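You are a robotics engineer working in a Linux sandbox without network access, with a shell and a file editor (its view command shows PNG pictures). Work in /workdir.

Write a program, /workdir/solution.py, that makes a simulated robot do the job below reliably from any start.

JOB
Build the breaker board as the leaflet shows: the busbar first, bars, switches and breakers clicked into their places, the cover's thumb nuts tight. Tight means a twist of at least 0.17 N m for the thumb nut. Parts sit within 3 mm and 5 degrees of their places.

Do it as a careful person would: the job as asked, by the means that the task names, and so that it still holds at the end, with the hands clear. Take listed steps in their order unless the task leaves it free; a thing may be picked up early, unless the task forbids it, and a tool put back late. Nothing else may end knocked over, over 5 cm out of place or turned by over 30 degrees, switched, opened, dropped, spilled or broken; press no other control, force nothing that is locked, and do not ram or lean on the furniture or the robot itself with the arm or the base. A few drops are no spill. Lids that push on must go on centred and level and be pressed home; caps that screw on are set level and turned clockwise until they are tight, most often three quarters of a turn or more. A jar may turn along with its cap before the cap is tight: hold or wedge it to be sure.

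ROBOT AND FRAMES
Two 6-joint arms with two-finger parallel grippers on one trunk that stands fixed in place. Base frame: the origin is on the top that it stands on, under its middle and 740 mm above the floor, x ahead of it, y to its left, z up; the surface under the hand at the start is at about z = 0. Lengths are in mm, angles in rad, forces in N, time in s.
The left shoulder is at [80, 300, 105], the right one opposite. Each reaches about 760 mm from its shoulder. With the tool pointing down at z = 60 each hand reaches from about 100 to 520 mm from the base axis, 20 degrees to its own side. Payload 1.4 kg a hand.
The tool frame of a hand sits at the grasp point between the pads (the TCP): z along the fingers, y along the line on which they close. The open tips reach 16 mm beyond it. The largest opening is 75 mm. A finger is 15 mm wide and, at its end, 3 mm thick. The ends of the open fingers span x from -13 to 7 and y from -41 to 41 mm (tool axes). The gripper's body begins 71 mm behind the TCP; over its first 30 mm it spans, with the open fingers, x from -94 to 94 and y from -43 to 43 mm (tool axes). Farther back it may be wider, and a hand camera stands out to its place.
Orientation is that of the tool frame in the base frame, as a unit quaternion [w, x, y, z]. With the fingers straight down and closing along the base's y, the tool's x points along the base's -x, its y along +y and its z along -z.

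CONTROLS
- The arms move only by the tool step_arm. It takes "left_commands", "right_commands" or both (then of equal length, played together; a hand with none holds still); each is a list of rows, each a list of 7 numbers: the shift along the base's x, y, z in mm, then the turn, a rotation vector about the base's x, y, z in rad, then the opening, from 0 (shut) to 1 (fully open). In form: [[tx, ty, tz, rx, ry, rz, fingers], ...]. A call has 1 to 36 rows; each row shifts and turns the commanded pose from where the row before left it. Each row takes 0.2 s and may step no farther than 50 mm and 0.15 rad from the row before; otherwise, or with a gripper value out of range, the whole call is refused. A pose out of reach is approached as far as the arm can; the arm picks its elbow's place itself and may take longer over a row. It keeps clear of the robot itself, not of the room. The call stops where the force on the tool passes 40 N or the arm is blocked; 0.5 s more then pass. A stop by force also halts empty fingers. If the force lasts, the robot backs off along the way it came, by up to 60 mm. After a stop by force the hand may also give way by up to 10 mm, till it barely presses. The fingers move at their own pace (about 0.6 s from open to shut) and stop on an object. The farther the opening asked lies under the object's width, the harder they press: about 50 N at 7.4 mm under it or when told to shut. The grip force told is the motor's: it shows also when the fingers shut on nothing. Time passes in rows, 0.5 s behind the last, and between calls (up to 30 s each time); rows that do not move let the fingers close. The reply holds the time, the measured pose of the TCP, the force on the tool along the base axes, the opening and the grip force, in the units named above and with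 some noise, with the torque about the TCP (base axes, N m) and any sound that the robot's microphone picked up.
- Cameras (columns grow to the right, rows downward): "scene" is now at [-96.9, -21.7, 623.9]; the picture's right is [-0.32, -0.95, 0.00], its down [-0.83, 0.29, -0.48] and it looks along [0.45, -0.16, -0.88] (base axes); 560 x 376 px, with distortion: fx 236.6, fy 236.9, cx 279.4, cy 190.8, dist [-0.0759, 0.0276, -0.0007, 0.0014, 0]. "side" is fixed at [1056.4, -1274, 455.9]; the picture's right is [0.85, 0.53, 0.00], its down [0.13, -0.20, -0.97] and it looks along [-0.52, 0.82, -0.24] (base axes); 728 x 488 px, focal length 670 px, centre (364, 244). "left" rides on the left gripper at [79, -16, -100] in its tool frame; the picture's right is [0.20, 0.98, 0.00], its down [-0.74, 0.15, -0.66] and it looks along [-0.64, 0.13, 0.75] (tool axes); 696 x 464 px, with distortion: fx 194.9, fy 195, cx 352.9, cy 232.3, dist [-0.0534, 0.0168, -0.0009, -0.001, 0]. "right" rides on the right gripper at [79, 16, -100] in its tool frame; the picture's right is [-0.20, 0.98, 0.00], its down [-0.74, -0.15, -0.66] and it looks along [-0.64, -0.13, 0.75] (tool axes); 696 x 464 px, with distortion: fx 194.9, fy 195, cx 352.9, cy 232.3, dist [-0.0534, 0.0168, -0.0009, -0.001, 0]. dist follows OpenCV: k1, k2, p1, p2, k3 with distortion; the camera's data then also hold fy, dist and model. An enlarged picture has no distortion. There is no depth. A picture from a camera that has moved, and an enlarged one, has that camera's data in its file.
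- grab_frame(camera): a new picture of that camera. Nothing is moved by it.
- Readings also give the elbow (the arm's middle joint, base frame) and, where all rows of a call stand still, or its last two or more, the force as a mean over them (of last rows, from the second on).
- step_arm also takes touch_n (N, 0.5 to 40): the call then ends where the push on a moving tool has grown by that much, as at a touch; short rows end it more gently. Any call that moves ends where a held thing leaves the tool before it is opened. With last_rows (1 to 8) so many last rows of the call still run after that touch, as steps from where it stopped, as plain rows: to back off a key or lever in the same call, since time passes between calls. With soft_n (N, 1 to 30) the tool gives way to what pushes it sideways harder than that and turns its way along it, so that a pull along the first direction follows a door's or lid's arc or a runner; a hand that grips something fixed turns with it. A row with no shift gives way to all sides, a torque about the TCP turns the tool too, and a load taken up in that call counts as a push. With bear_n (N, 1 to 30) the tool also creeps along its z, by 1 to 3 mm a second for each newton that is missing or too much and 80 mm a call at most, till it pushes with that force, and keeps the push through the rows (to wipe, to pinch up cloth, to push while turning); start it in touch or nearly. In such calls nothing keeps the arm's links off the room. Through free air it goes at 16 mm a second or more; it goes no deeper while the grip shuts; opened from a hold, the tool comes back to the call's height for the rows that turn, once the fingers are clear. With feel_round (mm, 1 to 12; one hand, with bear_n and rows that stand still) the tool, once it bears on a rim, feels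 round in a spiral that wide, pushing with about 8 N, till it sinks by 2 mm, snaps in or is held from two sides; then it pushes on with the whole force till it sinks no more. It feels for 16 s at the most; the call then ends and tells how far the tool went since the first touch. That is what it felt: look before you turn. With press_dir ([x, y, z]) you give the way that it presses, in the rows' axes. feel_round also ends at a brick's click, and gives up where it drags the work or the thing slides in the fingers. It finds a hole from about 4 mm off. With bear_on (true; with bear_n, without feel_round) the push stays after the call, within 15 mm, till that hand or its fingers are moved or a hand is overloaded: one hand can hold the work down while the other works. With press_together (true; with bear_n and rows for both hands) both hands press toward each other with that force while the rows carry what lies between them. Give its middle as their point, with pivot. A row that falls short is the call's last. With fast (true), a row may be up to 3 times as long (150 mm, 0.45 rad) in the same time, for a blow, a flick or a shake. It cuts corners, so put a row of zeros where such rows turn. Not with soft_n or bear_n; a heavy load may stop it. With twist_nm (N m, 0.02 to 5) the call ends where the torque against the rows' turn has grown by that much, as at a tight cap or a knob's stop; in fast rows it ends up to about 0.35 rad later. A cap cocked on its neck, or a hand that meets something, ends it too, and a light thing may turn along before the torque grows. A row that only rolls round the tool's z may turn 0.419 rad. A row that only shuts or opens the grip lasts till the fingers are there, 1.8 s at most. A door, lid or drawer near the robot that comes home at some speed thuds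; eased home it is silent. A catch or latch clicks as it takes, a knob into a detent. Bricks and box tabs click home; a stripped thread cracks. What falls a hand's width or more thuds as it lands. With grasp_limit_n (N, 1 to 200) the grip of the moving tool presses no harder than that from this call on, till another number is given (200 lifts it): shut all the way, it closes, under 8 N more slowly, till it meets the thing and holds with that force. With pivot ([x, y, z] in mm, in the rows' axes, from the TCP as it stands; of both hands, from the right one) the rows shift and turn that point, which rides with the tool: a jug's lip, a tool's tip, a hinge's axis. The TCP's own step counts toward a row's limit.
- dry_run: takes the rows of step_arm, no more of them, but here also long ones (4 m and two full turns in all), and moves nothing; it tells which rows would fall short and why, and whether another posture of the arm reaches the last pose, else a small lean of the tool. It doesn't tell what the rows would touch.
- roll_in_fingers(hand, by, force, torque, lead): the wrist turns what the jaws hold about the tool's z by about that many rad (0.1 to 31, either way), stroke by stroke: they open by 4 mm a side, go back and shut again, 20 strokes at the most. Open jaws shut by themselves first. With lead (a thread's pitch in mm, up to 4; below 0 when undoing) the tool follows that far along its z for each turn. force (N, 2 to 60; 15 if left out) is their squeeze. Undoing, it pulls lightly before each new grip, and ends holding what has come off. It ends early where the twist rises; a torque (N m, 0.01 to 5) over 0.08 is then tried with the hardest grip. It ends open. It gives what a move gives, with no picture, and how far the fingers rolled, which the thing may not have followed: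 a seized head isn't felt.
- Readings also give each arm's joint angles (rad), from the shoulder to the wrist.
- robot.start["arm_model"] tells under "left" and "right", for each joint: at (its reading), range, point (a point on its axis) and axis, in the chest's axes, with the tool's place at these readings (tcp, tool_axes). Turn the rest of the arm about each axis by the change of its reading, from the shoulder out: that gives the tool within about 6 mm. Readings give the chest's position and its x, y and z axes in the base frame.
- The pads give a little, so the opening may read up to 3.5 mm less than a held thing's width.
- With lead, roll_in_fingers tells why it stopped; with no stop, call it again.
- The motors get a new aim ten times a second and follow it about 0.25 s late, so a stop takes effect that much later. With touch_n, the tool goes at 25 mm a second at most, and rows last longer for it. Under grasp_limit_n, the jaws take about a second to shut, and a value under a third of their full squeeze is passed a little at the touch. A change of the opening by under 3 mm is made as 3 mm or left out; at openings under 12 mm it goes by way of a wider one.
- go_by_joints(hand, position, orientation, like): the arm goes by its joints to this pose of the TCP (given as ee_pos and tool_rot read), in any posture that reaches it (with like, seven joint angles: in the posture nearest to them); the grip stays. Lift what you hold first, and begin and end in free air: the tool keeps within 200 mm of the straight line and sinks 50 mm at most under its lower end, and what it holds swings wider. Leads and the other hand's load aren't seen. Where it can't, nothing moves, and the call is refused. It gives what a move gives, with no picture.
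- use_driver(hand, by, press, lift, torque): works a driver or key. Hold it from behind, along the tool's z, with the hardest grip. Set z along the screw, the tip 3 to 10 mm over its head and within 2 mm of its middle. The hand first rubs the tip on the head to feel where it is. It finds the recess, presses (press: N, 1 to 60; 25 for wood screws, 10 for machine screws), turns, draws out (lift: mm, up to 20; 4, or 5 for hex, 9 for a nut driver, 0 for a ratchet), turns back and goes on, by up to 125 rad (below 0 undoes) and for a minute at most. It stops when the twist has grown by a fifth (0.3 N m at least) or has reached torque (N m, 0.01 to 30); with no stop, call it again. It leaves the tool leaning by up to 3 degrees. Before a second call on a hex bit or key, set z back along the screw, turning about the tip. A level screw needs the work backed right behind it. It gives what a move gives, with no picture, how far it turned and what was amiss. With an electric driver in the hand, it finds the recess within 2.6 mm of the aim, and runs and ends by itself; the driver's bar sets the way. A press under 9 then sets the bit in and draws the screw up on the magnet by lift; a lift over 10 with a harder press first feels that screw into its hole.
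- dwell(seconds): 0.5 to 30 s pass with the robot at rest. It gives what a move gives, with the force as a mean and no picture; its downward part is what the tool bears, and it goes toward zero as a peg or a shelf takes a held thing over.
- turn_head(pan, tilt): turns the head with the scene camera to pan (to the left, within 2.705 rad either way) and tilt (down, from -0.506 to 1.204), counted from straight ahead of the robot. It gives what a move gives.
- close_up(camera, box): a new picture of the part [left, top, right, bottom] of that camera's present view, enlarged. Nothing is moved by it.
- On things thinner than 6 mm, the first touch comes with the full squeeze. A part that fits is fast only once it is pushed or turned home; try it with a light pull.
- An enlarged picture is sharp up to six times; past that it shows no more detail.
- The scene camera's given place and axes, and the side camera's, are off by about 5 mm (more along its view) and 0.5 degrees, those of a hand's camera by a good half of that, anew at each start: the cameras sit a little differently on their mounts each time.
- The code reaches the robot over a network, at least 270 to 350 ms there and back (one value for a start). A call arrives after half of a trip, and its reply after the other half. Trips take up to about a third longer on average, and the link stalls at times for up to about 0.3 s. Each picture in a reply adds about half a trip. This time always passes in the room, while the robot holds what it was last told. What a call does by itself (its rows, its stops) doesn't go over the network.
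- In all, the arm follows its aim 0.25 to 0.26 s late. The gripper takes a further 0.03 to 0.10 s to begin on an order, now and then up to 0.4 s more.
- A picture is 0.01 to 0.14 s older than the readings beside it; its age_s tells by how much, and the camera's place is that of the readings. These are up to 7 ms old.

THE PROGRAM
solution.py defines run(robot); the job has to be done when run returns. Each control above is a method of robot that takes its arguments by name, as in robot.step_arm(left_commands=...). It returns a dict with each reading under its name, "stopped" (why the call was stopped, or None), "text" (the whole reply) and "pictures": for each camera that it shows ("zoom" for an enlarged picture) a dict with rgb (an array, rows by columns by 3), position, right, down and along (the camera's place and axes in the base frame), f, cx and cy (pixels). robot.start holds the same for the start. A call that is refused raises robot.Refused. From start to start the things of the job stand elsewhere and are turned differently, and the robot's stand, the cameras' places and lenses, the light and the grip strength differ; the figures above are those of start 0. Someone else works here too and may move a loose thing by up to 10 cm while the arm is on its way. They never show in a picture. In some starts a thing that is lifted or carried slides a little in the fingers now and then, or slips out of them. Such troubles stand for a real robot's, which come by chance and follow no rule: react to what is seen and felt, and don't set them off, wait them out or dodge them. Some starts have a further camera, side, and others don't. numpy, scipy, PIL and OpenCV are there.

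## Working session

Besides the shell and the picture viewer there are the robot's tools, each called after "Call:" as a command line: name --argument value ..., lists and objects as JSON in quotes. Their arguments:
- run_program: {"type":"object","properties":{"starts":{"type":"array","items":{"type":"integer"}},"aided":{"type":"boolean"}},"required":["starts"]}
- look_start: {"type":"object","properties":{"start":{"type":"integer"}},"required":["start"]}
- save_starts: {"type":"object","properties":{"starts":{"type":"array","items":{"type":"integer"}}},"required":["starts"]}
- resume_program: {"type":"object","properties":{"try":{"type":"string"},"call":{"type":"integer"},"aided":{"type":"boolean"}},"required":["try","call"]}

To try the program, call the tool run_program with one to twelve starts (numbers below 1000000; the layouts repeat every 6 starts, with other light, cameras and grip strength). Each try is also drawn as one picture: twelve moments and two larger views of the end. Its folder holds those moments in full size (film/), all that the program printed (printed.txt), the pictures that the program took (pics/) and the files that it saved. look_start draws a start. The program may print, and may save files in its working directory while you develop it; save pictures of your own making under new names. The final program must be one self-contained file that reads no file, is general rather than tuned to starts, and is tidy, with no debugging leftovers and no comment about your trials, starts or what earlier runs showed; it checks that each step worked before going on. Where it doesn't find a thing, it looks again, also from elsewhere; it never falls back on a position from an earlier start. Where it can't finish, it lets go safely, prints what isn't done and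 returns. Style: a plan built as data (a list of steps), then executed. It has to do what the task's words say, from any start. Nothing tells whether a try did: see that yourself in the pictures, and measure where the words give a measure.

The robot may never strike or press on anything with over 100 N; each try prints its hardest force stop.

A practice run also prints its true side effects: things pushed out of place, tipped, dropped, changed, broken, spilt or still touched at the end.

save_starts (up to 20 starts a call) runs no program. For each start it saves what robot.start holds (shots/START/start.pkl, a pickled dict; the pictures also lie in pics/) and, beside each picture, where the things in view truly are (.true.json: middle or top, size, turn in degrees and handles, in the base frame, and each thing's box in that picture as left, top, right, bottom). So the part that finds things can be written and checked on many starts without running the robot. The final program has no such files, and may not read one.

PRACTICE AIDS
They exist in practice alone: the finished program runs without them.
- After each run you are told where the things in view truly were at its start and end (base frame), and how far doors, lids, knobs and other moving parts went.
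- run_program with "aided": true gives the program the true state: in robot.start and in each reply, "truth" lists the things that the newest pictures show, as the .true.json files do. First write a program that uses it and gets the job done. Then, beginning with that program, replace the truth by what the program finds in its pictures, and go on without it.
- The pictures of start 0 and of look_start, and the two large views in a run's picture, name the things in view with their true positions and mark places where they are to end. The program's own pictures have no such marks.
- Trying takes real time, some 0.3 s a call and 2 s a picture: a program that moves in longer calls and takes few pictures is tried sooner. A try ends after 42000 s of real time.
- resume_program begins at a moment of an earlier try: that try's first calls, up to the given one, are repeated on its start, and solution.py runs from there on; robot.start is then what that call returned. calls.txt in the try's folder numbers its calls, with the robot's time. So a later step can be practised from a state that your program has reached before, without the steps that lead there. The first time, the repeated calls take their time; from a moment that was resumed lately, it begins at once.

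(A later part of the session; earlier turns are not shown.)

```bash
cd /workdir && cat src/a_geom.py src/b_shape.py src/c_models.py src/cc_kinds.py
```

```text
import collections
import contextlib
import functools
import itertools
import math
import re

import cv2
import numpy as np
from scipy.spatial import ConvexHull
from scipy.spatial.transform import Rotation


# ---------------------------------------------------------------- geometry

def vec(*values):
    return np.array(values, float)


def unit(v):
    return v / np.linalg.norm(v)


def rot(rotvec):
    return cv2.Rodrigues(np.asarray(rotvec, float).reshape(3, 1))[0]


def rotvec_of(R):
    return Rotation.from_matrix(R).as_rotvec()


def pose(R=None, p=(0, 0, 0)):
    T = np.eye(4)
    if R is not None:
        T[:3, :3] = R
    T[:3, 3] = p
    return T


def shift(x, y, z):
    return pose(None, (x, y, z))


def turn(x, y, z):
    return pose(rot((x, y, z)))


def flat_pose(x, y, yaw, z=0.0):
    return pose(rot((0, 0, yaw)), (x, y, z))


def inv(T):
    return pose(T[:3, :3].T, -T[:3, :3].T @ T[:3, 3])


def apply(T, points):
    return np.asarray(points, float) @ T[:3, :3].T + T[:3, 3]


def yaw_of(T):
    return math.atan2(T[1, 0], T[0, 0])


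def gap(A, B):
    """The shift and the turn (base axes) that take pose A to pose B."""
    return B[:3, 3] - A[:3, 3], rotvec_of(B[:3, :3] @ A[:3, :3].T)


def between(A, B, share):
    d, w = gap(A, B)
    return pose(rot(w * share) @ A[:3, :3], A[:3, 3] + d * share)


def moved(T, d, w=(0, 0, 0)):
    return pose(rot(w) @ T[:3, :3], T[:3, 3] + np.asarray(d, float))


class Chain:
    """The six joints of one arm, from the model that the robot gives at the start."""

    USED = [0, 1, 3, 4, 5, 6]

    def __init__(self, model, chest):
        take = lambda key: np.array(model[key], float)[self.USED]
        self.at, self.limits = take('at'), take('range')
        self.limits[2, 1] -= 0.4                    # folded any farther, the arm meets its own foot
        self.points = take('point') + chest
        self.axes = np.array([unit(a) for a in take('axis')])
        u, _, vt = np.linalg.svd(np.array(model['tool_axes'], float).T)
        self.tool = pose(u @ vt, np.array(model['tcp']) + chest)

    def links(self, q):
        """The tool's pose, and each joint's point and axis, at the angles q."""
        R, p = np.eye(3), np.zeros(3)
        points, axes = np.empty((6, 3)), np.empty((6, 3))
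        for i in range(6):
            points[i], axes[i] = R @ self.points[i] + p, R @ self.axes[i]
            R = R @ rot(self.axes[i] * (q[i] - self.at[i]))
            p = points[i] - R @ self.points[i]
        return pose(R, p) @ self.tool, points, axes

    def forward(self, q):
        return self.links(q)[0]

    def jacobian(self, q):
        T, points, axes = self.links(q)
        return T, np.vstack([np.cross(axes, T[:3, 3] - points).T, axes.T])

    def inverse(self, goal, q=None):
        """Joint angles for a pose, whatever the limits; None where it is too far."""
        if q is None:
            d = goal[:3, 3] - self.points[0]
            q = self.at.copy()
            q[0] = math.atan2(d[1], d[0]) * self.axes[0][2]
            q[5] += rotvec_of(self.forward(q)[:3, :3].T @ goal[:3, :3])[2] * -self.axes[5][2]
        q = np.array(q, float)
        scale = vec(1, 1, 1, 200, 200, 200)
        for _ in range(40):
            T, J = self.jacobian(q)
            miss = np.concatenate(gap(T, goal)) * scale
            if np.abs(miss).max() < 0.02:
                q[5] = (q[5] + math.pi) % math.tau - math.pi
                return q
            J = J * scale[:, None]
            step = np.linalg.solve(J.T @ J + 25 * np.eye(6), J.T @ miss)
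            q += step * min(1.0, 0.4 / np.abs(step).max())
        return None

    def room(self, q):
        """How far the angles q are from the nearest joint limit; a nearly straight elbow has little left to give."""
        if q is None:
            return -1.0
        low, high = q - self.limits[:, 0], self.limits[:, 1] - q
        return float(min(low.min(), high.min(), 0.4 * low[2] ** 2))


# ---------------------------------------------------------------- shapes

TABLE = (100, 121, 140)


class Solid:
    """A convex piece: its planes, and its edges with the normals of the faces that meet there."""

    def __init__(self, corners, colour, bevel=0.0):
        self.corners, self.bevel = np.array(corners, float), bevel
        self.colour = (*colour, 0.66)[:4]           # red, green, blue and how light its upright faces are
        self.span = None
        hull = ConvexHull(self.corners)
        _, first = np.unique(hull.equations.round(4) + 0.0, axis=0, return_index=True)
        self.planes = hull.equations[first]
        self.edges = {}
        for i, face in enumerate(hull.simplices):
            for k, j in enumerate(hull.neighbors[i]):
                n1, n2 = hull.equations[i, :3], hull.equations[j, :3]
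                if n1 @ n2 < 0.9999:
                    self.edges[tuple(sorted(np.delete(face, k)))] = (n1, n2)

    def shifted(self, by):
        other = Solid(self.corners + by, self.colour, self.bevel)
        other.span = None if self.span is None else self.span + by
        return other

    def edge_points(self, spacing):
        """Rows of point, direction, the two normals and the bevel."""
        rows = []
        for (i, j), (n1, n2) in sorted(self.edges.items()):
            a, b = self.corners[i], self.corners[j]
            length = np.linalg.norm(b - a)
            if length > 1.2:
                count = max(1, round(length / spacing))
                rest = [*(b - a) / length, *n1, *n2, self.bevel]
                rows += [[*(a + (b - a) * (k + 0.5) / count), *rest] for k in range(count)]
        return rows


def box(x, y, z, colour, bevel=0.0):
    """A block by its spans along x, y and z; a single number is a half width."""
    spans = [(-s, s) if np.isscalar(s) else sorted(s) for s in (x, y, z)]
    solid = Solid([(a, b, c) for a in spans[0] for b in spans[1] for c in spans[2]], colour, bevel)
    solid.span = np.array(spans, float).T
    return solid


def rod(x, y, radius, z, colour, sides=12):
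    """An upright cylinder."""
    angles = np.arange(sides) * math.tau / sides
    return Solid([(x + radius * math.cos(a), y + radius * math.sin(a), h) for a in angles for h in z], colour)


class Shape:
    """A rigid thing made of convex pieces, with points along all of its edges."""

    def __init__(self, solids, spacing):
        self.solids, boxes = solids, [s for s in solids if s.span is not None]
        self.spacing = spacing
        self.hulls = [s for s in solids if s.span is None]
        self.boxes = np.array([s.span for s in boxes]).reshape(-1, 2, 3)
        self.colours = np.array([s.colour for s in boxes + self.hulls], float)
        self.edges = np.array([row for s in solids for row in s.edge_points(spacing)])
        corners = np.concatenate([s.corners for s in solids])
        points = np.concatenate([corners, self.edges[:, :3]])
        self.skin = points[np.unique((points / 4).round(), axis=0, return_index=True)[1]]
        self.low, self.high = corners.min(0), corners.max(0)
        self.middle = (self.low + self.high) / 2
        self.radius = np.linalg.norm(self.high - self.low) / 2

    def outline(self, eye):
        """Sharp corners, seen points and directions of the edges that face an eye at this place."""
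        p, along, n1, n2, bevel = np.split(self.edges, [3, 6, 9, 12], axis=1)
        f1, f2 = (((eye - p) * n).sum(1, keepdims=True) for n in (n1, n2))
        out = np.where((f1 > 0) & (f2 > 0), n1 + n2, np.abs(f2) * n1 + np.abs(f1) * n2)
        out /= np.linalg.norm(out, axis=1, keepdims=True) + 1e-9
        facing = ((f1 > 0) | (f2 > 0))[:, 0]
        return p[facing], (p + bevel * (out - n1 - n2))[facing], along[facing]

    def cast(self, eye, rays):
        """For each ray: how far it goes, and the colour and the normal that it meets."""
        rays = np.where(np.abs(rays) < 1e-9, 1e-9, rays)
        reach, which = np.full(len(rays), np.inf), np.zeros(len(rays), int)
        normal, rows = np.zeros((len(rays), 3)), np.arange(len(rays))
        if len(self.boxes):
            a, b = ((self.boxes[None, :, k] - eye) / rays[:, None] for k in (0, 1))
            entry = np.minimum(a, b)
            near, far = entry.max(2), np.maximum(a, b).min(2)
            near[(near > far) | (near < 0)] = np.inf
            which = near.argmin(1)
            reach = near[rows, which]
            face = entry[rows, which].argmax(1)
            normal[rows, face] = -np.sign(rays[rows, face])
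        for k, hull in enumerate(self.hulls):
            rate = rays @ hull.planes[:, :3].T + 1e-12
            cross = -(hull.planes[:, :3] @ eye + hull.planes[:, 3]) / rate
            entry = np.where(rate < 0, cross, -np.inf)
            near, far = entry.max(1), np.where(rate > 0, cross, np.inf).min(1)
            hit = (near > 0) & (near < far) & (near < reach)
            reach[hit], which[hit] = near[hit], len(self.boxes) + k
            normal[hit] = hull.planes[entry[hit].argmax(1), :3]
        return reach, self.colours[which], normal

    def distance(self, points):
        """Roughly how far points of its own frame are from the shape; below 0 inside."""
        least = np.full(len(points), np.inf)
        if len(self.boxes):
            out = np.maximum(self.boxes[None, :, 0] - points[:, None], points[:, None] - self.boxes[None, :, 1])
            least = (np.linalg.norm(np.maximum(out, 0), axis=2) + np.minimum(out.max(2), 0)).min(1)
        for hull in self.hulls:
            least = np.minimum(least, (points @ hull.planes[:, :3].T + hull.planes[:, 3]).max(1))
        return least


def cast(bodies, eye, rays):
    """Distance, shaded colour, normal and body (-1: the table) that each ray meets."""
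    reach = np.full(len(rays), 5000.0)
    colour = np.tile(vec(*TABLE, 1), (len(rays), 1))
    normal = np.tile(vec(0, 0, 1), (len(rays), 1))
    owner = np.full(len(rays), -1)
    for k, (shape, T) in enumerate(bodies):
        to_middle = apply(T, shape.middle) - eye
        near = np.flatnonzero(to_middle @ to_middle - (rays @ to_middle) ** 2 < shape.radius ** 2)
        if len(near):
            t, c, n = shape.cast(apply(inv(T), eye), rays[near] @ T[:3, :3])
            hit = t < reach[near]
            i = near[hit]
            reach[i], colour[i], normal[i], owner[i] = t[hit], c[hit], n[hit] @ T[:3, :3].T, k
    return reach, colour[:, :3] * (1 - (1 - colour[:, 3:]) * (1 - np.maximum(normal[:, 2:], 0))), normal, owner


def height_of(shape, T):
    return apply(T, shape.skin)[:, 2].min()


def separation(a, A, b, B, enough):
    """The least distance between two posed shapes; anything over 'enough' is as good."""
    if np.linalg.norm(apply(A, a.middle) - apply(B, b.middle)) > a.radius + b.radius + enough:
        return enough
    for one, other, T in ((a, b, inv(B) @ A), (b, a, inv(A) @ B)):
        points = apply(T, one.skin)
        near = ((points > other.low - enough) & (points < other.high + enough)).all(1)
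        if near.any():
            enough = min(enough, other.distance(points[near]).min())
    return enough


# ---------------------------------------------------------------- the kit and the robot, in mm

GREY, DARK, STEEL, SLOT = (170, 170, 165), (85, 85, 90), (135, 135, 130), (60, 60, 60)
WHITE, BLACK, SHADE, MATT = (225, 225, 220), (50, 48, 50), (60, 66, 70, 1), (42, 43, 47, 1)
BRASS, COPPER, SCREW = (175, 140, 60, 0.35), (170, 90, 45, 0.4), (200, 200, 205, 0.5)
PAINT = {'black': BLACK, 'orange': (228, 125, 55), 'red': (200, 55, 55),
         'yellow': (230, 195, 45), 'blue': (50, 100, 195), 'green': (55, 150, 80)}
PITCH = 18.0
POST = vec(102, 62)
FINGERTIP = 16.0
NUT_WIDTH = 24.2


def board_shape():
    """x runs along the rail, y towards the holders of the bars, z up from the table."""
    solids = [box(116, 81, (0, 4.3), GREY), box(94, 17, (28.8, 30.2), STEEL), box(91.7, 14.4, (4, 28.8), GREY, 2)]
    for k in range(10):
        x = (k - 4.5) * PITCH
        solids.append(box((x - 5.45, x + 5.45), 2.45, (30.2, 30.25), SLOT))
    for a in (-1, 1):
        x = a * 48
        solids += [box((a * 116.1, a * 113), 81, (0, 22.1), GREY, 1), box(116, (a * 81, a * 77.9), (0, 22.1), GREY, 1),
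                   box((a * 116, a * 138), 11.8, (0, 3), GREY), box((a * 90.7, a * 94.2), 17, (30, 41.7), DARK, 0.6),
                   box((x - 41.4, x + 41.4), (54.5, 73.5), (4, 18), DARK, 0.6),
                   box((a * 88.7, a * 91.7), (-43.4, -29.4), (4, 14), DARK, 0.6),
                   rod(*a * POST, 5.7, (4, 73), WHITE), rod(*a * POST, 3.1, (73, 87), GREY)]
        for b in (-1, 1):
            solids += [box((a * 70, a * 91.7), (-36.4 + b * 7, -36.4 + b * 4.05), (4, 14), DARK, 0.6),
                       box((x + b * 41.4, x + b * 38.4), (54.5, 73.5), (18, 22), DARK, 0.6)]
            solids += [box((x + b * 12, x + b * 41.4), (64 + c * 9.5, 64 + c * 6.5), (18, 22), DARK, 0.6)
                       for c in (-1, 1)]
    return Shape(solids, 3.0)


def module_shape(colour, slots):
    """A switch or a breaker: a white body with a notch for the rail, a coloured nose and a lever."""
    half = slots * PITCH / 2 - 0.3
    lever = PAINT['red'] if colour == 'black' else BLACK
    return Shape([box(half, 42, (4.4, 46), WHITE, 0.5), box(half, (18.5, 42), (0, 6), WHITE, 0.5),
                  box(half, (-42, -18.5), (0, 6), WHITE, 0.5), box(half - 0.07, 22.4, (46, 66.2), PAINT[colour], 0.5),
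                  box(half - 3, (-11.4, -4.7), (66.2, 74.1), lever, 1.4)], 2.0)


def bar_shape(colour):
    screws = [rod(k * 28 / 3, 0, 2.7, (18, 19.3), SCREW) for k in range(-3, 4)]
    return Shape([box(38, 6, (0, 12), PAINT[colour], 1), box(34, 3.9, (12, 18), BRASS, 0.3)] + screws, 1.5)


def busbar_shape():
    teeth = [box((x - 3.9, x + 3.9), 0.95, (14, 20), COPPER) for x in (np.arange(10) - 4.5) * PITCH]
    return Shape([box(88, 3.5, (0, 14), PAINT['orange'], 0.7)] + teeth, 2.0)


def cover_shape():
    solids = [box(39.7, (-54.5, -40.5), (64, 81.5), (105, 105, 105), 1.5)]
    for a in (-1, 1):
        solids += [box(120, (a * 23.25, a * 85), (61, 64), WHITE), box((a * 91.2, a * 120), 85, (61, 64), WHITE),
                   box(120, (a * 82, a * 85), (0.5, 64), WHITE), box((a * 117, a * 120), 85, (0.5, 64), WHITE),
                   box(117, (a * 81.9, a * 82), (0.5, 61), SHADE), box((a * 116.9, a * 117), 82, (0.5, 61), SHADE),
                   rod(*a * POST, 4, (64, 64.05), SLOT)]
    return Shape(solids, 3.0)


def nut_shape():
    """A twelve-sided knob on a collar, with two of its flats across y."""
    angles = (np.arange(12) + 0.5) * math.tau / 12
    ring = lambda radius, z: [(radius * math.cos(a), radius * math.sin(a), z) for a in angles]
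    knob = Solid(ring(12.38, 4.4) + ring(12.38, 16.7) + ring(11.4, 17.85), MATT)
    return Shape([knob, rod(0, 0, 7.9, (0, 4.4), MATT), rod(0, 0, 3.3, (17.85, 17.9), (15, 15, 15))], 1.2)


def leaflet_shape():
    panel = [(x, y + t, z) for x in (-210, 210) for y, z in ((-96, 0), (38, 265)) for t in (0, 3)]
    return Shape([Solid(panel, WHITE), box(210, (-93, 96), (0, 2), GREY)], 8.0)


def stand_shape():
    """The head's pole and the feet of both arms, in the base frame."""
    ring = np.arange(8) * math.tau / 8
    pole = [(x + 22 * math.cos(a), 22 * math.sin(a), z) for x, z in ((0, 60), (-135, 500)) for a in ring]
    solids = [rod(0, 0, 56, (0, 10), GREY), rod(0, 0, 44, (10, 75), BLACK), Solid(pole, BLACK)]
    for y in (-300, 300):
        solids += [rod(60, y, 58, (0, 140), BLACK), box((22, 98), (y - 105, y + 105), (0, 6), BLACK)]
    return Shape(solids, 8.0)


@functools.lru_cache(maxsize=None)
def fingers_shape(opening, spacing=4.0):
    """Both fingers in the tool frame, each by its cross-sections: z, near and far edge, inner and outer face."""
    sections = [(FINGERTIP, 3.9, -4.7, 0, 3.4), (8.4, 5.5, -15.4, 0, 4.2), (-9.4, 5.1, -29.2, 0.2, 7.4),
                (-55, 5.5, -65.3, 3.2, 26.2)]
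    solids = []
    for a in (-1, 1):
        rings = [[(x, a * (opening / 2 + y), z)
                  for x, y in ((near, inner), (near, outer), (far, inner + 0.5 * (z < 12)), (far, inner + 2.6))]
                 for z, near, far, inner, outer in sections]
        solids += [Solid(low + high, (55, 55, 57)) for low, high in zip(rings, rings[1:])]
    return Shape(solids, spacing)


@functools.lru_cache(maxsize=None)
def palm_shape(side):
    """The gripper's body with its camera and the wrist, in the tool frame."""
    y = 16 if side == 'right' else -16
    stalk = [(x, y + b, z + c) for x, z in ((70, -112), (-20, -165)) for b in (-6, 6) for c in (-6, 6)]
    return Shape([box((-94, 7), 48, (-80, -55), BLACK), rod(-44, 0, 32, (-200, -80), BLACK, 8),
                  box((-96, -70), 22, (-120, -80), BLACK), box((62, 96), (y - 17, y + 17), (-118, -84), BLACK),
                  Solid(stalk, BLACK), box((-120, -10), 36, (-275, -135), BLACK)], 6.0)


# ---------------------------------------------------------------- kinds of things and ways to hold them

UP = vec(0, 0, 1)
FINGERS_DOWN = np.diag([-1.0, 1.0, -1.0])


class Grasp:
    """The tool's pose in a thing's frame, from the place of the fingertips and three angles in degrees.

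    The tilt is about the line on which the jaws close; a lean sets the jaws askew to the faces.
    All are given for the thing turned as in 'lying'.
    """

    def __init__(self, tip, width, yaw, tilt, lean, cost, lying=np.eye(4)):
        yaw_, tilt_, lean_ = np.radians((yaw, tilt, lean))
        R = rot((0, 0, yaw_)) @ rot((lean_, 0, 0)) @ rot((0, -tilt_, 0)) @ FINGERS_DOWN
        self.T = inv(lying) @ pose(R, tip) @ shift(0, 0, -FINGERTIP)
        self.width, self.lean, self.cost = width, lean_, cost

    def suits(self, T):
        """Whether the hand stays above the table with the thing at the pose T."""
        tool = T @ self.T
        return height_of(fingers_shape(round(self.width)), tool) > 0.5 and height_of(palm_shape('right'), tool) > 6


def grasps(tips, width, tilts, yaws=(0,), leans=(0,), cost=0.0, lying=np.eye(4)):
    """All combinations; the first tilt is the best one."""
    return [Grasp(tip, width, yaw, tilt, lean, cost + abs(tilt - tilts[0]) / 4 + abs(lean) / 2, lying)
            for tip in tips for yaw in yaws for tilt in tilts for lean in leans]


Sign = collections.namedtuple('Sign', 'colour middle size')


class Kind:
    """A kind of thing.

    signs: patches of a telling colour; the first serves when it stands upright, the last when it has fallen over.
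    least: the least scores of a true match, as the head and as a hand sees it.
    folds: how many turns about its z leave it the same.
    fitting: the grasps with which it can be put into its place; moving: more that serve to shift it or stand it up.
    falls: the quarter turns about its x and y after which it can lie on the table.
    period: the distance at which a pattern on it repeats along x.
    pushing: where the fingertips go to press it home when it stands in its place.
    """

    def __init__(self, name, shape, signs, least, folds=1, fitting=(), moving=(), falls=(), period=0.0, pushing=None):
        self.name, self.shape, self.signs, self.folds = name, shape, signs, folds
        self.least_afar, self.least_near = least
        self.period, self.pushing = period, pushing
        self.fitting, self.moving = fitting, [*fitting, *moving]
        self.twins = [turn(0, 0, k * math.tau / folds) for k in range(folds)]
        self.rests = [np.eye(4)]
        for x, y in falls:
            T = turn(x * math.pi / 2, y * math.pi / 2, 0)
            self.rests.append(moved(T, -np.r_[apply(T, shape.middle)[:2], height_of(shape, T)]))

    def levelled(self, T):
        """The pose nearest to T in which it rests on the table."""
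        rest = max((rest @ twin for rest in self.rests for twin in self.twins), key=lambda R: R[2, :3] @ T[2, :3])
        frame = T @ inv(rest)
        return flat_pose(*frame[:2, 3], yaw_of(frame)) @ rest


def module_kind(name, colour, slots):
    half, tilts = slots * PITCH / 2 - 0.3, (6, 0, 13, 20, 28, -8, 36, 44)
    top = Sign(PAINT['red'], (0, -8, 71), 9) if colour == 'black' else Sign(PAINT[colour], (0, 0, 60), 14)
    off_neighbour = lambda tilt: max(-1.5, 9.5 - half + 16 * math.tan(math.radians(tilt)))
    fitting = [Grasp((off_neighbour(tilt), 0, 50), 44.8, 0, tilt, 0, abs(tilt - 4) / 4)
               for tilt in (4, -3, 10, 15, 20, 28) if off_neighbour(tilt) < 5.5]
    moving = grasps([(0, 0, 46)], 2 * half, tilts + (52, -44), (90, -90), cost=1)
    moving += grasps([(0, 0, 30)], 2 * half, (80, 92, 68, -80, -92), (90, -90), cost=6)
    for yaw, way in ((0, 1), (180, -1)):
        moving += grasps([(-1.5 * way, 0, 50)], 44.8, tilts, (yaw,), cost=0.5)
        moving += grasps([(2.5 * way, 0, 55)], 44.8, (58, 62, 75, 88, 100, 112), (yaw,), cost=6)
        moving += grasps([(-2.5 * way, 0, 57)], 44.8, (-53, -47, -70, -82, -94), (yaw,), cost=6)
        for side in (1, -1):
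            moving += grasps([(23 * side, 35 * way, -2.5)], 46, (4, 14, 26, 38), (90 * way,), cost=8,
                             lying=turn(0, side * math.pi / 2, 0))
    return Kind(name, module_shape(colour, slots), [top, Sign(WHITE, (0, 0, 24), 26)], (0.45, 0.2), 1, fitting, moving,
                [(0, 1), (0, -1), (1, 0), (-1, 0)], pushing=Grasp((0, 0, 46), 58, 0, 4, 0, 0))


def bar_kind(name, colour, seen_as):
    tilts = (12, 6, 18, 24, 30, 0, 36, 42)
    return Kind(name, bar_shape(colour), [Sign(seen_as, (0, 0, 7), 18)], (0.08, 0.2), 2,
                grasps([(-3, 0, 5)], 12, tilts[:4]),
                grasps([(-3, 0, 5), (-26, 0, 5), (22, 0, 5)], 12, tilts, cost=1)
                + grasps([(-3, 0, 7), (-26, 0, 7)], 12, tilts, leans=(-12, 12, -22, 22), cost=2),
                period=28 / 3, pushing=Grasp((0, 0, 19), 0, 0, 10, 0, 0))


def busbar_kind():
    tilts = (10, 4, 16, 22, 28, 34, 40)
    return Kind('busbar', busbar_shape(), [Sign((150, 80, 45), (0, 0, 10), 35)], (0.2, 0.2), 2,
                grasps([(-3, 0, 4)], 7, tilts[:4]),
                grasps([(-3, 0, 4), (-45, 0, 4), (40, 0, 4)], 7, tilts, cost=1)
                + grasps([(-3, 0, 6), (-45, 0, 6)], 7, tilts, leans=(-12, 12), cost=2), period=PITCH)


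def cover_kind():
    tilts = (18, 24, 30, 36, 42, 48, 54, 60)
    return Kind('cover', cover_shape(), [Sign(WHITE, (0, 0, 50), 65)], (0.5, 0.33), 1,
                grasps([(-3, -47.5, 67.5)], 14, tilts[:3]),
                grasps([(-3, -47.5, 68)], 14, tilts, cost=1) + grasps([(-24, -47.5, 68)], 14, tilts, cost=4)
                + grasps([(3, -47.5, 68)], 14, tilts, (180,), cost=1))


def nut_kind():
    return Kind('thumb nut', nut_shape(), [Sign((40, 42, 48), (0, 0, 11), 9)], (0.52, 0.38), 12,
                grasps([(0, 0, 6)], NUT_WIDTH, (4, 10, 16, 22, 28, 34, 40)))


KINDS = {kind.name: kind for kind in [
    Kind('leaflet', leaflet_shape(), [Sign(WHITE, (0, -55, 80), 100)], (0.35, 0.2)),
    Kind('board', board_shape(), [Sign((135, 135, 135), (0, 0, 12), 60)], (0.25, 0.18)),
    cover_kind(), module_kind('orange safety switch', 'orange', 2), module_kind('black main switch', 'black', 2),
    *(module_kind(colour + ' breaker', colour, 1) for colour in ('red', 'yellow', 'blue', 'green')),
    busbar_kind(), bar_kind('blue neutral bar', 'blue', (40, 75, 140)),
    bar_kind('green earth bar', 'green', (45, 105, 62)), nut_kind()]}
```

```bash
cd /workdir && cat src/d_view.py src/dd_find.py
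```

```text
# ---------------------------------------------------------------- pictures

class View:
    """A picture with its camera; the pose T may be a better one than the camera tells."""

    def __init__(self, picture, T=None):
        self.rgb = picture['rgb']
        self.height, self.width = self.rgb.shape[:2]
        self.focal = vec(picture['f'], picture.get('fy', picture['f']))
        self.centre = vec(picture['cx'], picture['cy']) - 0.5
        self.dist = np.array(picture.get('dist', np.zeros(5)), float)
        u, _, vt = np.linalg.svd(np.array([picture[k] for k in ('right', 'down', 'along')]).T)
        self.told = pose(u @ vt, picture['position'])
        self.T = self.told if T is None else T
        self.smooth = cv2.GaussianBlur(self.rgb.astype(np.float32), (0, 0), 0.7)
        self.hidden = np.zeros((self.height, self.width), np.uint8)

    def project(self, points):
        p = apply(inv(self.T), points)
        z = np.maximum(p[..., 2], 1e-3)
        x, y = p[..., 0] / z, p[..., 1] / z
        if self.dist.any():
            k1, k2, p1, p2, k3 = self.dist
            r2 = np.minimum(x * x + y * y, 6.0)
            radial = 1 + r2 * (k1 + r2 * (k2 + r2 * k3))
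            x, y = (x * radial + 2 * p1 * x * y + p2 * (r2 + 2 * x * x),
                    y * radial + 2 * p2 * x * y + p1 * (r2 + 2 * y * y))
        return np.stack([x, y], -1) * self.focal + self.centre

    def towards(self, point, pixel, half):
        """A small square view of the surroundings of a point, with so many mm to a pixel."""
        eye = self.T[:3, 3]
        far, along = np.linalg.norm(point - eye), unit(point - eye)
        right = unit(np.cross(self.T[:3, 1], along))
        axes = np.array([right, np.cross(along, right), along])
        across = (np.mgrid[-half:half, -half:half][::-1].transpose(1, 2, 0) + 0.5) * pixel
        pixels = self.project(point + across @ axes[:2])
        coarser = np.linalg.norm(pixels[half, half + 1] - pixels[half, half])
        source = cv2.GaussianBlur(self.rgb, (0, 0), 0.4 * coarser) if coarser > 1.3 else self.rgb
        view = View({'rgb': self.sample(pixels, source), 'f': far / pixel, 'cx': half, 'cy': half,
                     'position': eye, **dict(zip(('right', 'down', 'along'), axes))})
        view.hidden = (~self.inside(pixels)).astype(np.uint8)
        return view

    def even_out(self, places):
        """Scales the colours so that the table, which shows at most of these places, has its usual one."""
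        pixels = self.project(places)
        gain = TABLE / np.median(self.sample(pixels[self.inside(pixels)][None])[0], axis=0)
        self.rgb, self.smooth = ((image * gain).astype(np.float32) for image in (self.rgb, self.smooth))

    def inside(self, pixels, margin=2):
        ok = (pixels >= margin).all(-1) & (pixels < (self.width - 1 - margin, self.height - 1 - margin)).all(-1)
        at = np.where(ok[..., None], pixels, 0).round().astype(int)
        return ok & (self.hidden[at[..., 1], at[..., 0]] == 0)

    def sample(self, pixels, image=None):
        at = pixels.astype(np.float32)
        return cv2.remap(self.smooth if image is None else image, at[..., 0], at[..., 1],
                         cv2.INTER_LINEAR, borderMode=cv2.BORDER_REPLICATE)


class Edges:
    """The edges of one body that a view should show, with the colours expected on both sides."""

    def __init__(self, view, shape, T, others=(), most=900):
        eye = view.T[:3, 3]
        corners, local, along = shape.outline(apply(inv(T), eye))
        index = np.flatnonzero(view.inside(view.project(apply(T, local))))
        stride = len(index) // (3 * most) + 1
        index = index[::stride]
        points, along = apply(T, local[index]), along[index] @ T[:3, :3].T
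        sight = apply(T, corners[index]) - eye
        far = np.linalg.norm(sight, axis=1)
        across = np.cross(sight / far[:, None], along)
        slant = np.linalg.norm(across, axis=1)
        across /= slant[:, None] + 1e-9
        spread = np.maximum(0.6, far / view.focal[0])
        colours, own, clear = [], [], []
        for sign in (-1, 1):
            rays = sight + across * (sign * spread)[:, None]
            rays /= np.linalg.norm(rays, axis=1, keepdims=True)
            reach, colour, normal, owner = cast([(shape, T), *others], eye, rays)
            off_face = np.abs(((rays * reach[:, None] - sight) * normal).sum(1))
            own.append((owner == 0) & (off_face < 0.5 + spread) & (np.abs(reach - far) < 1 + 15 * spread))
            clear.append(own[-1] | (reach > far - 1 - 3 * spread))
            colours.append(colour)
        seen = (own[0] | own[1]) & clear[0] & clear[1] & (slant > 0.25)
        c0, c1 = colours
        step = (c1 - c0) / (c1 + c0 + 60).mean(1, keepdims=True)
        contrast = np.linalg.norm(step, axis=1)
        keep = np.flatnonzero(seen & (contrast > 0.07))
        stride, keep = stride * (len(keep) // most + 1), keep[::len(keep) // most + 1]
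        self.view, self.index, self.local = view, index[keep], local[index[keep]]
        self.sides = np.stack([c0[keep], c1[keep]], 1)
        self.step = step[keep] / contrast[keep, None]
        self.pixels = view.project(points[keep])
        tangent = view.project(points[keep] + 0.1 * along[keep]) - self.pixels
        length = np.linalg.norm(tangent, axis=1)
        self.weight = np.minimum(1.0, contrast[keep] / 0.25) * np.minimum(1.0, length / 0.1 * shape.spacing * stride / 3)
        self.normal = tangent[:, ::-1] * (1, -1) / length[:, None]
        sideways = ((view.project(points[keep] + 0.1 * across[keep]) - self.pixels) * self.normal).sum(1)
        self.normal *= np.sign(sideways)[:, None]
        self.scale = np.abs(sideways) / 0.1

    def __len__(self):
        return len(self.local)

    def candidates(self, reach, count=4):
        """Across each edge, the offsets (pixels) and merits of the likeliest steps in colour."""
        offsets = np.arange(-reach - 3, reach + 4, dtype=float)
        line = self.pixels[:, None] + offsets[None, :, None] * self.normal[:, None]
        tangent = self.normal[:, None, ::-1] * (1, -1)
        profile = sum(self.view.sample(line + k * tangent) for k in (-1.5, 0, 1.5)) / 3
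        slope = ((profile[:, 2:] - profile[:, :-2]) * self.step[:, None]).sum(2)
        left, mid, right = slope[:, 1:-3], slope[:, 2:-2], slope[:, 3:-1]
        before, after = profile[:, 1:-5], profile[:, 5:-1]
        strength = np.maximum(mid, 0) / ((before + after).mean(2) + 40)
        merit = strength ** 2 / (strength ** 2 + 0.05 ** 2)
        merit *= np.exp(-0.5 * (tint_gap(before, self.sides[:, :1]) + tint_gap(after, self.sides[:, 1:])) / 0.35 ** 2)
        merit *= (mid > left) & (mid >= right) & self.view.inside(line[:, 3:-3])
        place = offsets[3:-3] + 0.5 * (left - right) / np.minimum(left - 2 * mid + right, -1e-6)
        best = np.argsort(-merit, axis=1)[:, :count]
        merit = np.take_along_axis(merit, best, 1)
        return np.where(merit > 0, np.take_along_axis(place, best, 1), 0), merit

    def jacobian(self, T, about):
        """Pixels across each edge for a shift, and for a turn about a point (base axes)."""
        points = apply(T, self.local)
        here = self.view.project(points)
        rate = np.stack([((self.view.project(points + d) - here) * self.normal).sum(1) / 0.01
                         for d in 0.01 * np.eye(3)], 1)
        return np.hstack([rate, np.cross(points - about, rate)])

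    def offset(self, T):
        return ((self.view.project(apply(T, self.local)) - self.pixels) * self.normal).sum(1)


def tint(colours):
    logs = np.log(colours + 25.0)
    return logs - logs.mean(-1, keepdims=True)


def tint_gap(a, b):
    return ((tint(a) - tint(b)) ** 2).sum(-1)


def colour_gap(a, b):
    return tint_gap(a, b) + 0.15 * np.log((a.mean(-1) + 25) / (b.mean(-1) + 25)) ** 2


def likeness(colours, colour):
    """From 0 to 1, how well colours of an evened view match this one."""
    lighter = np.log((colours.mean(-1) + 25) / (np.mean(colour) + 25))
    return np.exp(-0.5 * (tint_gap(colours, vec(*colour)) / 0.2 ** 2 + (lighter / 0.3) ** 2))


def skew(v):
    return np.array([[0, -v[2], v[1]], [v[2], 0, -v[0]], [-v[1], v[0], 0]])


def doubt(shifts, turns, pivot=(0, 0, 0)):
    """Covariance of a pose from spreads in mm and degrees; it turns about a point this far off."""
    spread = np.diag(np.concatenate([np.ones(3) * shifts, np.radians(np.ones(3) * turns)]))
    spread[:3, 3:] = skew(pivot) @ spread[3:, 3:]
    return spread @ spread.T


class Fit:
    def __init__(self, T, cov, score, count):
        self.T, self.cov, self.score, self.count = T, cov, score, count


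def fit_pose(views, shape, prior, cov, others=(), start=None, reaches=(14, 7, 4), most=900):
    """Moves a shape from its likely pose till its edges lie on those in the views."""
    T = prior if start is None else start
    stiff = np.linalg.inv(cov)
    total, score, count = stiff, 0.0, 0
    for reach in reaches:
        sets = [e for e in (Edges(v, shape, T, others, most) for v in views) if len(e) > 3]
        if not sets:
            return Fit(T, cov, 0.0, 0)
        found = [e.candidates(reach) for e in sets]
        place, merit = (np.concatenate([f[k] for f in found]) for k in (0, 1))
        weight = np.concatenate([e.weight for e in sets])
        floor = np.concatenate([np.hypot(0.45, 0.15 * e.scale) for e in sets])
        J = np.concatenate([e.jacobian(T, T[:3, 3]) for e in sets])
        for width in np.geomspace(reach / 2, reach / 6, 6):
            sigma = np.maximum(width, floor)
            miss = place - np.concatenate([e.offset(T) for e in sets])[:, None]
            like = merit * np.exp(-0.5 * (miss / sigma[:, None]) ** 2)
            share = like / (like.sum(1, keepdims=True) + 0.1)
            w = weight * 0.15 / np.maximum(0.5 * sigma, floor) ** 2
            total = stiff + J.T @ (J * (w * share.sum(1))[:, None])
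            pull = J.T @ (w * (share * miss).sum(1)) + stiff @ np.concatenate(gap(T, prior))
            step = np.linalg.solve(total, pull)
            T = moved(T, step[:3], step[3:])
        close = merit * np.exp(-0.5 * (miss / (2 * floor[:, None])) ** 2)
        score, count = float(close.max(1) @ weight / weight.sum()), len(weight)
    return Fit(T, np.linalg.inv(total), score, count)


def search(view, shape, poses, cov, radius, others=(), keep=3):
    """Slides each pose's edges over the picture; returns the best matches as poses."""
    blur = cv2.GaussianBlur(view.smooth, (0, 0), 1.3)
    level = blur.mean(2, keepdims=True) * 2 + 40
    gx, gy = (cv2.Sobel(blur, cv2.CV_32F, a, 1 - a, scale=0.25) / level for a in (1, 0))
    tints = tint(view.smooth).astype(np.float32)
    steps = np.arange(-radius, radius + 1, 2.0)
    slides = np.stack(np.meshgrid(steps, steps), -1).reshape(-1, 2)
    matches = []
    for T in poses:
        e = Edges(view, shape, T, others, 160)
        if len(e) < 10:
            continue
        at, normal = e.pixels[:, None] + slides, e.normal[:, None]
        slope = view.sample(at, gx) * normal[..., :1] + view.sample(at, gy) * normal[..., 1:]
        strength = np.maximum((slope * e.step[:, None]).sum(2), 0)
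        wrong = sum(((view.sample(at + k * normal, tints) - tint(e.sides[:, None, i])) ** 2).sum(2)
                    for i, k in enumerate((-2.5, 2.5)))
        merit = strength / (strength + 0.04) * np.exp(-0.5 * wrong / 0.35 ** 2)
        scores = (e.weight @ merit / e.weight.sum()).reshape(len(steps), -1).astype(np.float32)
        peaks = np.flatnonzero(scores == cv2.dilate(scores, np.ones((5, 5))))
        for i in peaks[np.argsort(-scores.flat[peaks])[:keep]]:
            matches.append((scores.flat[i], T, e, slides[i]))
    results = []
    for _, T, e, slide in sorted(matches, key=lambda m: -m[0])[:keep]:
        J = e.jacobian(T, T[:3, 3])
        step = np.linalg.solve(J.T @ J / 20 + np.linalg.inv(cov), J.T @ (e.normal @ slide) / 20)
        results.append(moved(T, step[:3], step[3:]))
    return results


def stitched(tiles):
    """One view from enlarged pictures that share their camera's place and axes, evened out in brightness."""
    views = [View(tile) for tile in tiles]
    focal = max(v.focal[0] for v in views)
    ends = np.array([(corner - v.centre) / v.focal * focal for v in views for corner in ((0, 0), (v.width, v.height))])
    centre, (width, height) = -ends.min(0), np.ptp(ends, axis=0).astype(int)
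    whole = np.full((height, width, 3), np.nan, np.float32)
    for v in views:
        k = focal / v.focal
        part = cv2.warpAffine(v.rgb.astype(np.float32), np.c_[np.diag(k), centre - k * v.centre], (width, height),
                              borderValue=(np.nan,) * 3)
        ratios = (whole + 1) / (part + 1)
        shared = np.isfinite(ratios).all(2)
        whole = np.where(np.isnan(whole), part * (np.median(ratios[shared], 0) if shared.any() else 1), whole)
    view = View({**tiles[0], 'rgb': np.nan_to_num(whole), 'f': focal, 'fy': focal,
                 'cx': centre[0] + 0.5, 'cy': centre[1] + 0.5})
    view.hidden = cv2.dilate(np.isnan(whole[..., 0]).astype(np.uint8), np.ones((7, 7)))
    return view


# ---------------------------------------------------------------- finding things on the table

def table_grid(low, high, step, z=0.0):
    x, y = np.meshgrid(*(np.arange(a, b, step) for a, b in zip(low, high)))
    return np.stack([x, y, np.full(x.shape, z)], -1)


def best_first(fits):
    return sorted((f for f in fits if f.count >= 20), key=lambda f: -f.score)


def distinct(poses):
    return [T for k, T in enumerate(poses) if all(np.linalg.norm(gap(T, other)[0]) > 1 for other in poses[:k])]


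def rays_over(view, shape, T):
    """Rays spread evenly over the part of a view where a body may show, and the colours found there."""
    eye, middle = view.T[:3, 3], apply(T, shape.middle)
    right = unit(np.cross(middle - eye, view.T[:3, 1]))
    across = np.array([right, unit(np.cross(middle - eye, right))]) * shape.radius
    points = middle + table_grid((-1, -1), (1, 1), 0.025).reshape(-1, 3)[:, :2] @ across
    pixels = view.project(points)
    rays = (points - eye) / np.linalg.norm(points - eye, axis=1, keepdims=True)
    inside = view.inside(pixels)
    return rays[inside], view.sample(pixels[None])[0][inside]


def presence(view, shape, T, others):
    """The share of a body's visible surface that looks more like it than like the table."""
    rays, found = rays_over(view, shape, T)
    _, colour, _, owner = cast([(shape, T), *others], view.T[:3, 3], rays)
    alike = colour_gap(found, colour) < colour_gap(found, vec(*TABLE))
    return float((alike & (owner == 0)).sum() / ((owner == 0).sum() + 5))


def discord(view, shape, poses, others):
    """For each of a body's poses, the share of the picture thereabouts that would look otherwise than it does."""
    eye = view.T[:3, 3]
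    points = np.vstack([apply(T, shape.skin[::len(shape.skin) // 500 + 1]) for T in poses])
    points = points[view.inside(view.project(points))]
    if not len(points):
        return np.zeros(len(poses))
    found, rays = view.sample(view.project(points)[None])[0], points - eye
    rays /= np.linalg.norm(rays, axis=1, keepdims=True)
    expected = (cast([(shape, T), *others], eye, rays)[1] for T in poses)
    return vec(*(np.minimum(1, colour_gap(found, colours) / 0.35 ** 2).mean() for colours in expected))


def way_round(view, shape, T, others):
    """Near 1 if a nearly symmetric body looks as it should at the pose T, near -1 if it is turned half round."""
    rays, found = rays_over(view, shape, T)
    this, other = (cast([(shape, P), *others], view.T[:3, 3], rays) for P in (T, T @ turn(0, 0, math.pi)))
    seen = (this[3] == 0) | (other[3] == 0)
    if seen.sum() < 50 or ((this[3] == 0) & (other[3] == 0)).sum() < 0.88 * seen.sum():
        return 0.0
    this, other, found = (np.log(colours[seen] + 25) for colours in (this[1], other[1], found))
    found -= (this + other) / 2
    found -= np.median(found, axis=0)
    return float(2 * (found * (this - other)).sum() / (((this - other) ** 2).sum() + 1))


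def bare_table(view, places):
    """Which places show the table's tint in an evened view, in light or in shade."""
    pixels = view.project(places)
    return (tint_gap(view.sample(pixels), vec(*TABLE)) < 0.13 ** 2) & view.inside(pixels)


def table_outline(view, area):
    """A function that tells how far points lie inside the largest stretch of bare table."""
    places = table_grid(*area, 10)
    _, labels, stats, _ = cv2.connectedComponentsWithStats(cv2.medianBlur(bare_table(view, places).astype(np.uint8), 3))
    sides = ConvexHull(places[labels == 1 + stats[1:, cv2.CC_STAT_AREA].argmax()][:, :2]).equations
    return lambda points: -(points[..., :2] @ sides[:, :2].T + sides[:, 2]).max(-1)


def seeds(view, sign, height, area, others, count):
    """Places at this height over the table where a patch of the sign's colour stands out."""
    step = max(2.0, sign.size / 8)
    places = table_grid(*area, step, height)
    pixels = view.project(places)
    liking = (likeness(view.sample(pixels), sign.colour) * view.inside(pixels)).astype(np.float32)
    liking *= table_outline(view, area)(places) > 35 - sign.size
    lit = liking > 0.05
    rays = places[lit] - view.T[:3, 3]
    reach = cast(others, view.T[:3, 3], rays / np.linalg.norm(rays, axis=1, keepdims=True))[0]
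    liking[lit] *= reach > np.linalg.norm(rays, axis=1) + 12
    inner, outer = (cv2.GaussianBlur(liking, (0, 0), k * sign.size / step, borderType=cv2.BORDER_CONSTANT)
                    for k in (1, 2))
    merit = inner - outer
    peaks = np.flatnonzero((merit == cv2.dilate(merit, np.ones((7, 7)))) & (merit > max(0.15 * merit.max(), 0.005)))
    return places.reshape(-1, 3)[peaks[np.argsort(-merit.flat[peaks])[:count]]]


def spot(view, kind, rest, area, others, count=5):
    """The best fit of the kind, in one of its rests, at each likely place of an evened view; the best first."""
    shape, sign, fits = kind.shape, kind.signs[0 if rest is kind.rests[0] else -1], []
    cov, patch = doubt((30, 30, 0.5), (0.3, 0.3, 8)), apply(rest, sign.middle)
    yaws = np.arange(0, math.tau / (kind.folds if abs(rest[2, 2]) > 0.5 else 1) - 0.1, math.radians(10))
    for seed in seeds(view, sign, patch[2], area, others, count):
        pixel = max(shape.radius / 35, np.linalg.norm(seed - view.T[:3, 3]) / view.focal[0])
        slide = int(max(8, min(1.2 * sign.size / pixel, 24)))
        near = view.towards(seed, pixel, int(1.6 * shape.radius / pixel) + slide + 10)
        poses = [flat_pose(*seed[:2], yaw) @ shift(-patch[0], -patch[1], 0) @ rest for yaw in yaws]
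        rough = [fit_pose([near], shape, T, cov, others, reaches=(5, 3), most=300).T
                 for T in search(near, shape, poses, cov, slide, others, 4)]
        polish = lambda T: fit_pose([view], shape, T, cov, others, reaches=(7, 4, 3), most=500)
        fine = best_first(map(polish, rough))
        if fine and kind.folds == 1:
            both = best_first([fine[0], polish(fine[0].T @ turn(0, 0, math.pi))])
            fine = sorted(both, key=lambda f: -f.score - 0.2 * way_round(view, shape, f.T, others))
        for fit in fine[:1]:
            fit = polish(polish(fit.T).T)
            fit.score *= min(1.0, presence(view, shape, fit.T, others) / 0.55)
            if all(separation(shape, fit.T, *other, 0) > -6 for other in others):
                fits.append(fit)
    inside = table_outline(view, area)
    return best_first(fit for fit in fits if inside(apply(fit.T, shape.skin)).max() > 15)
```

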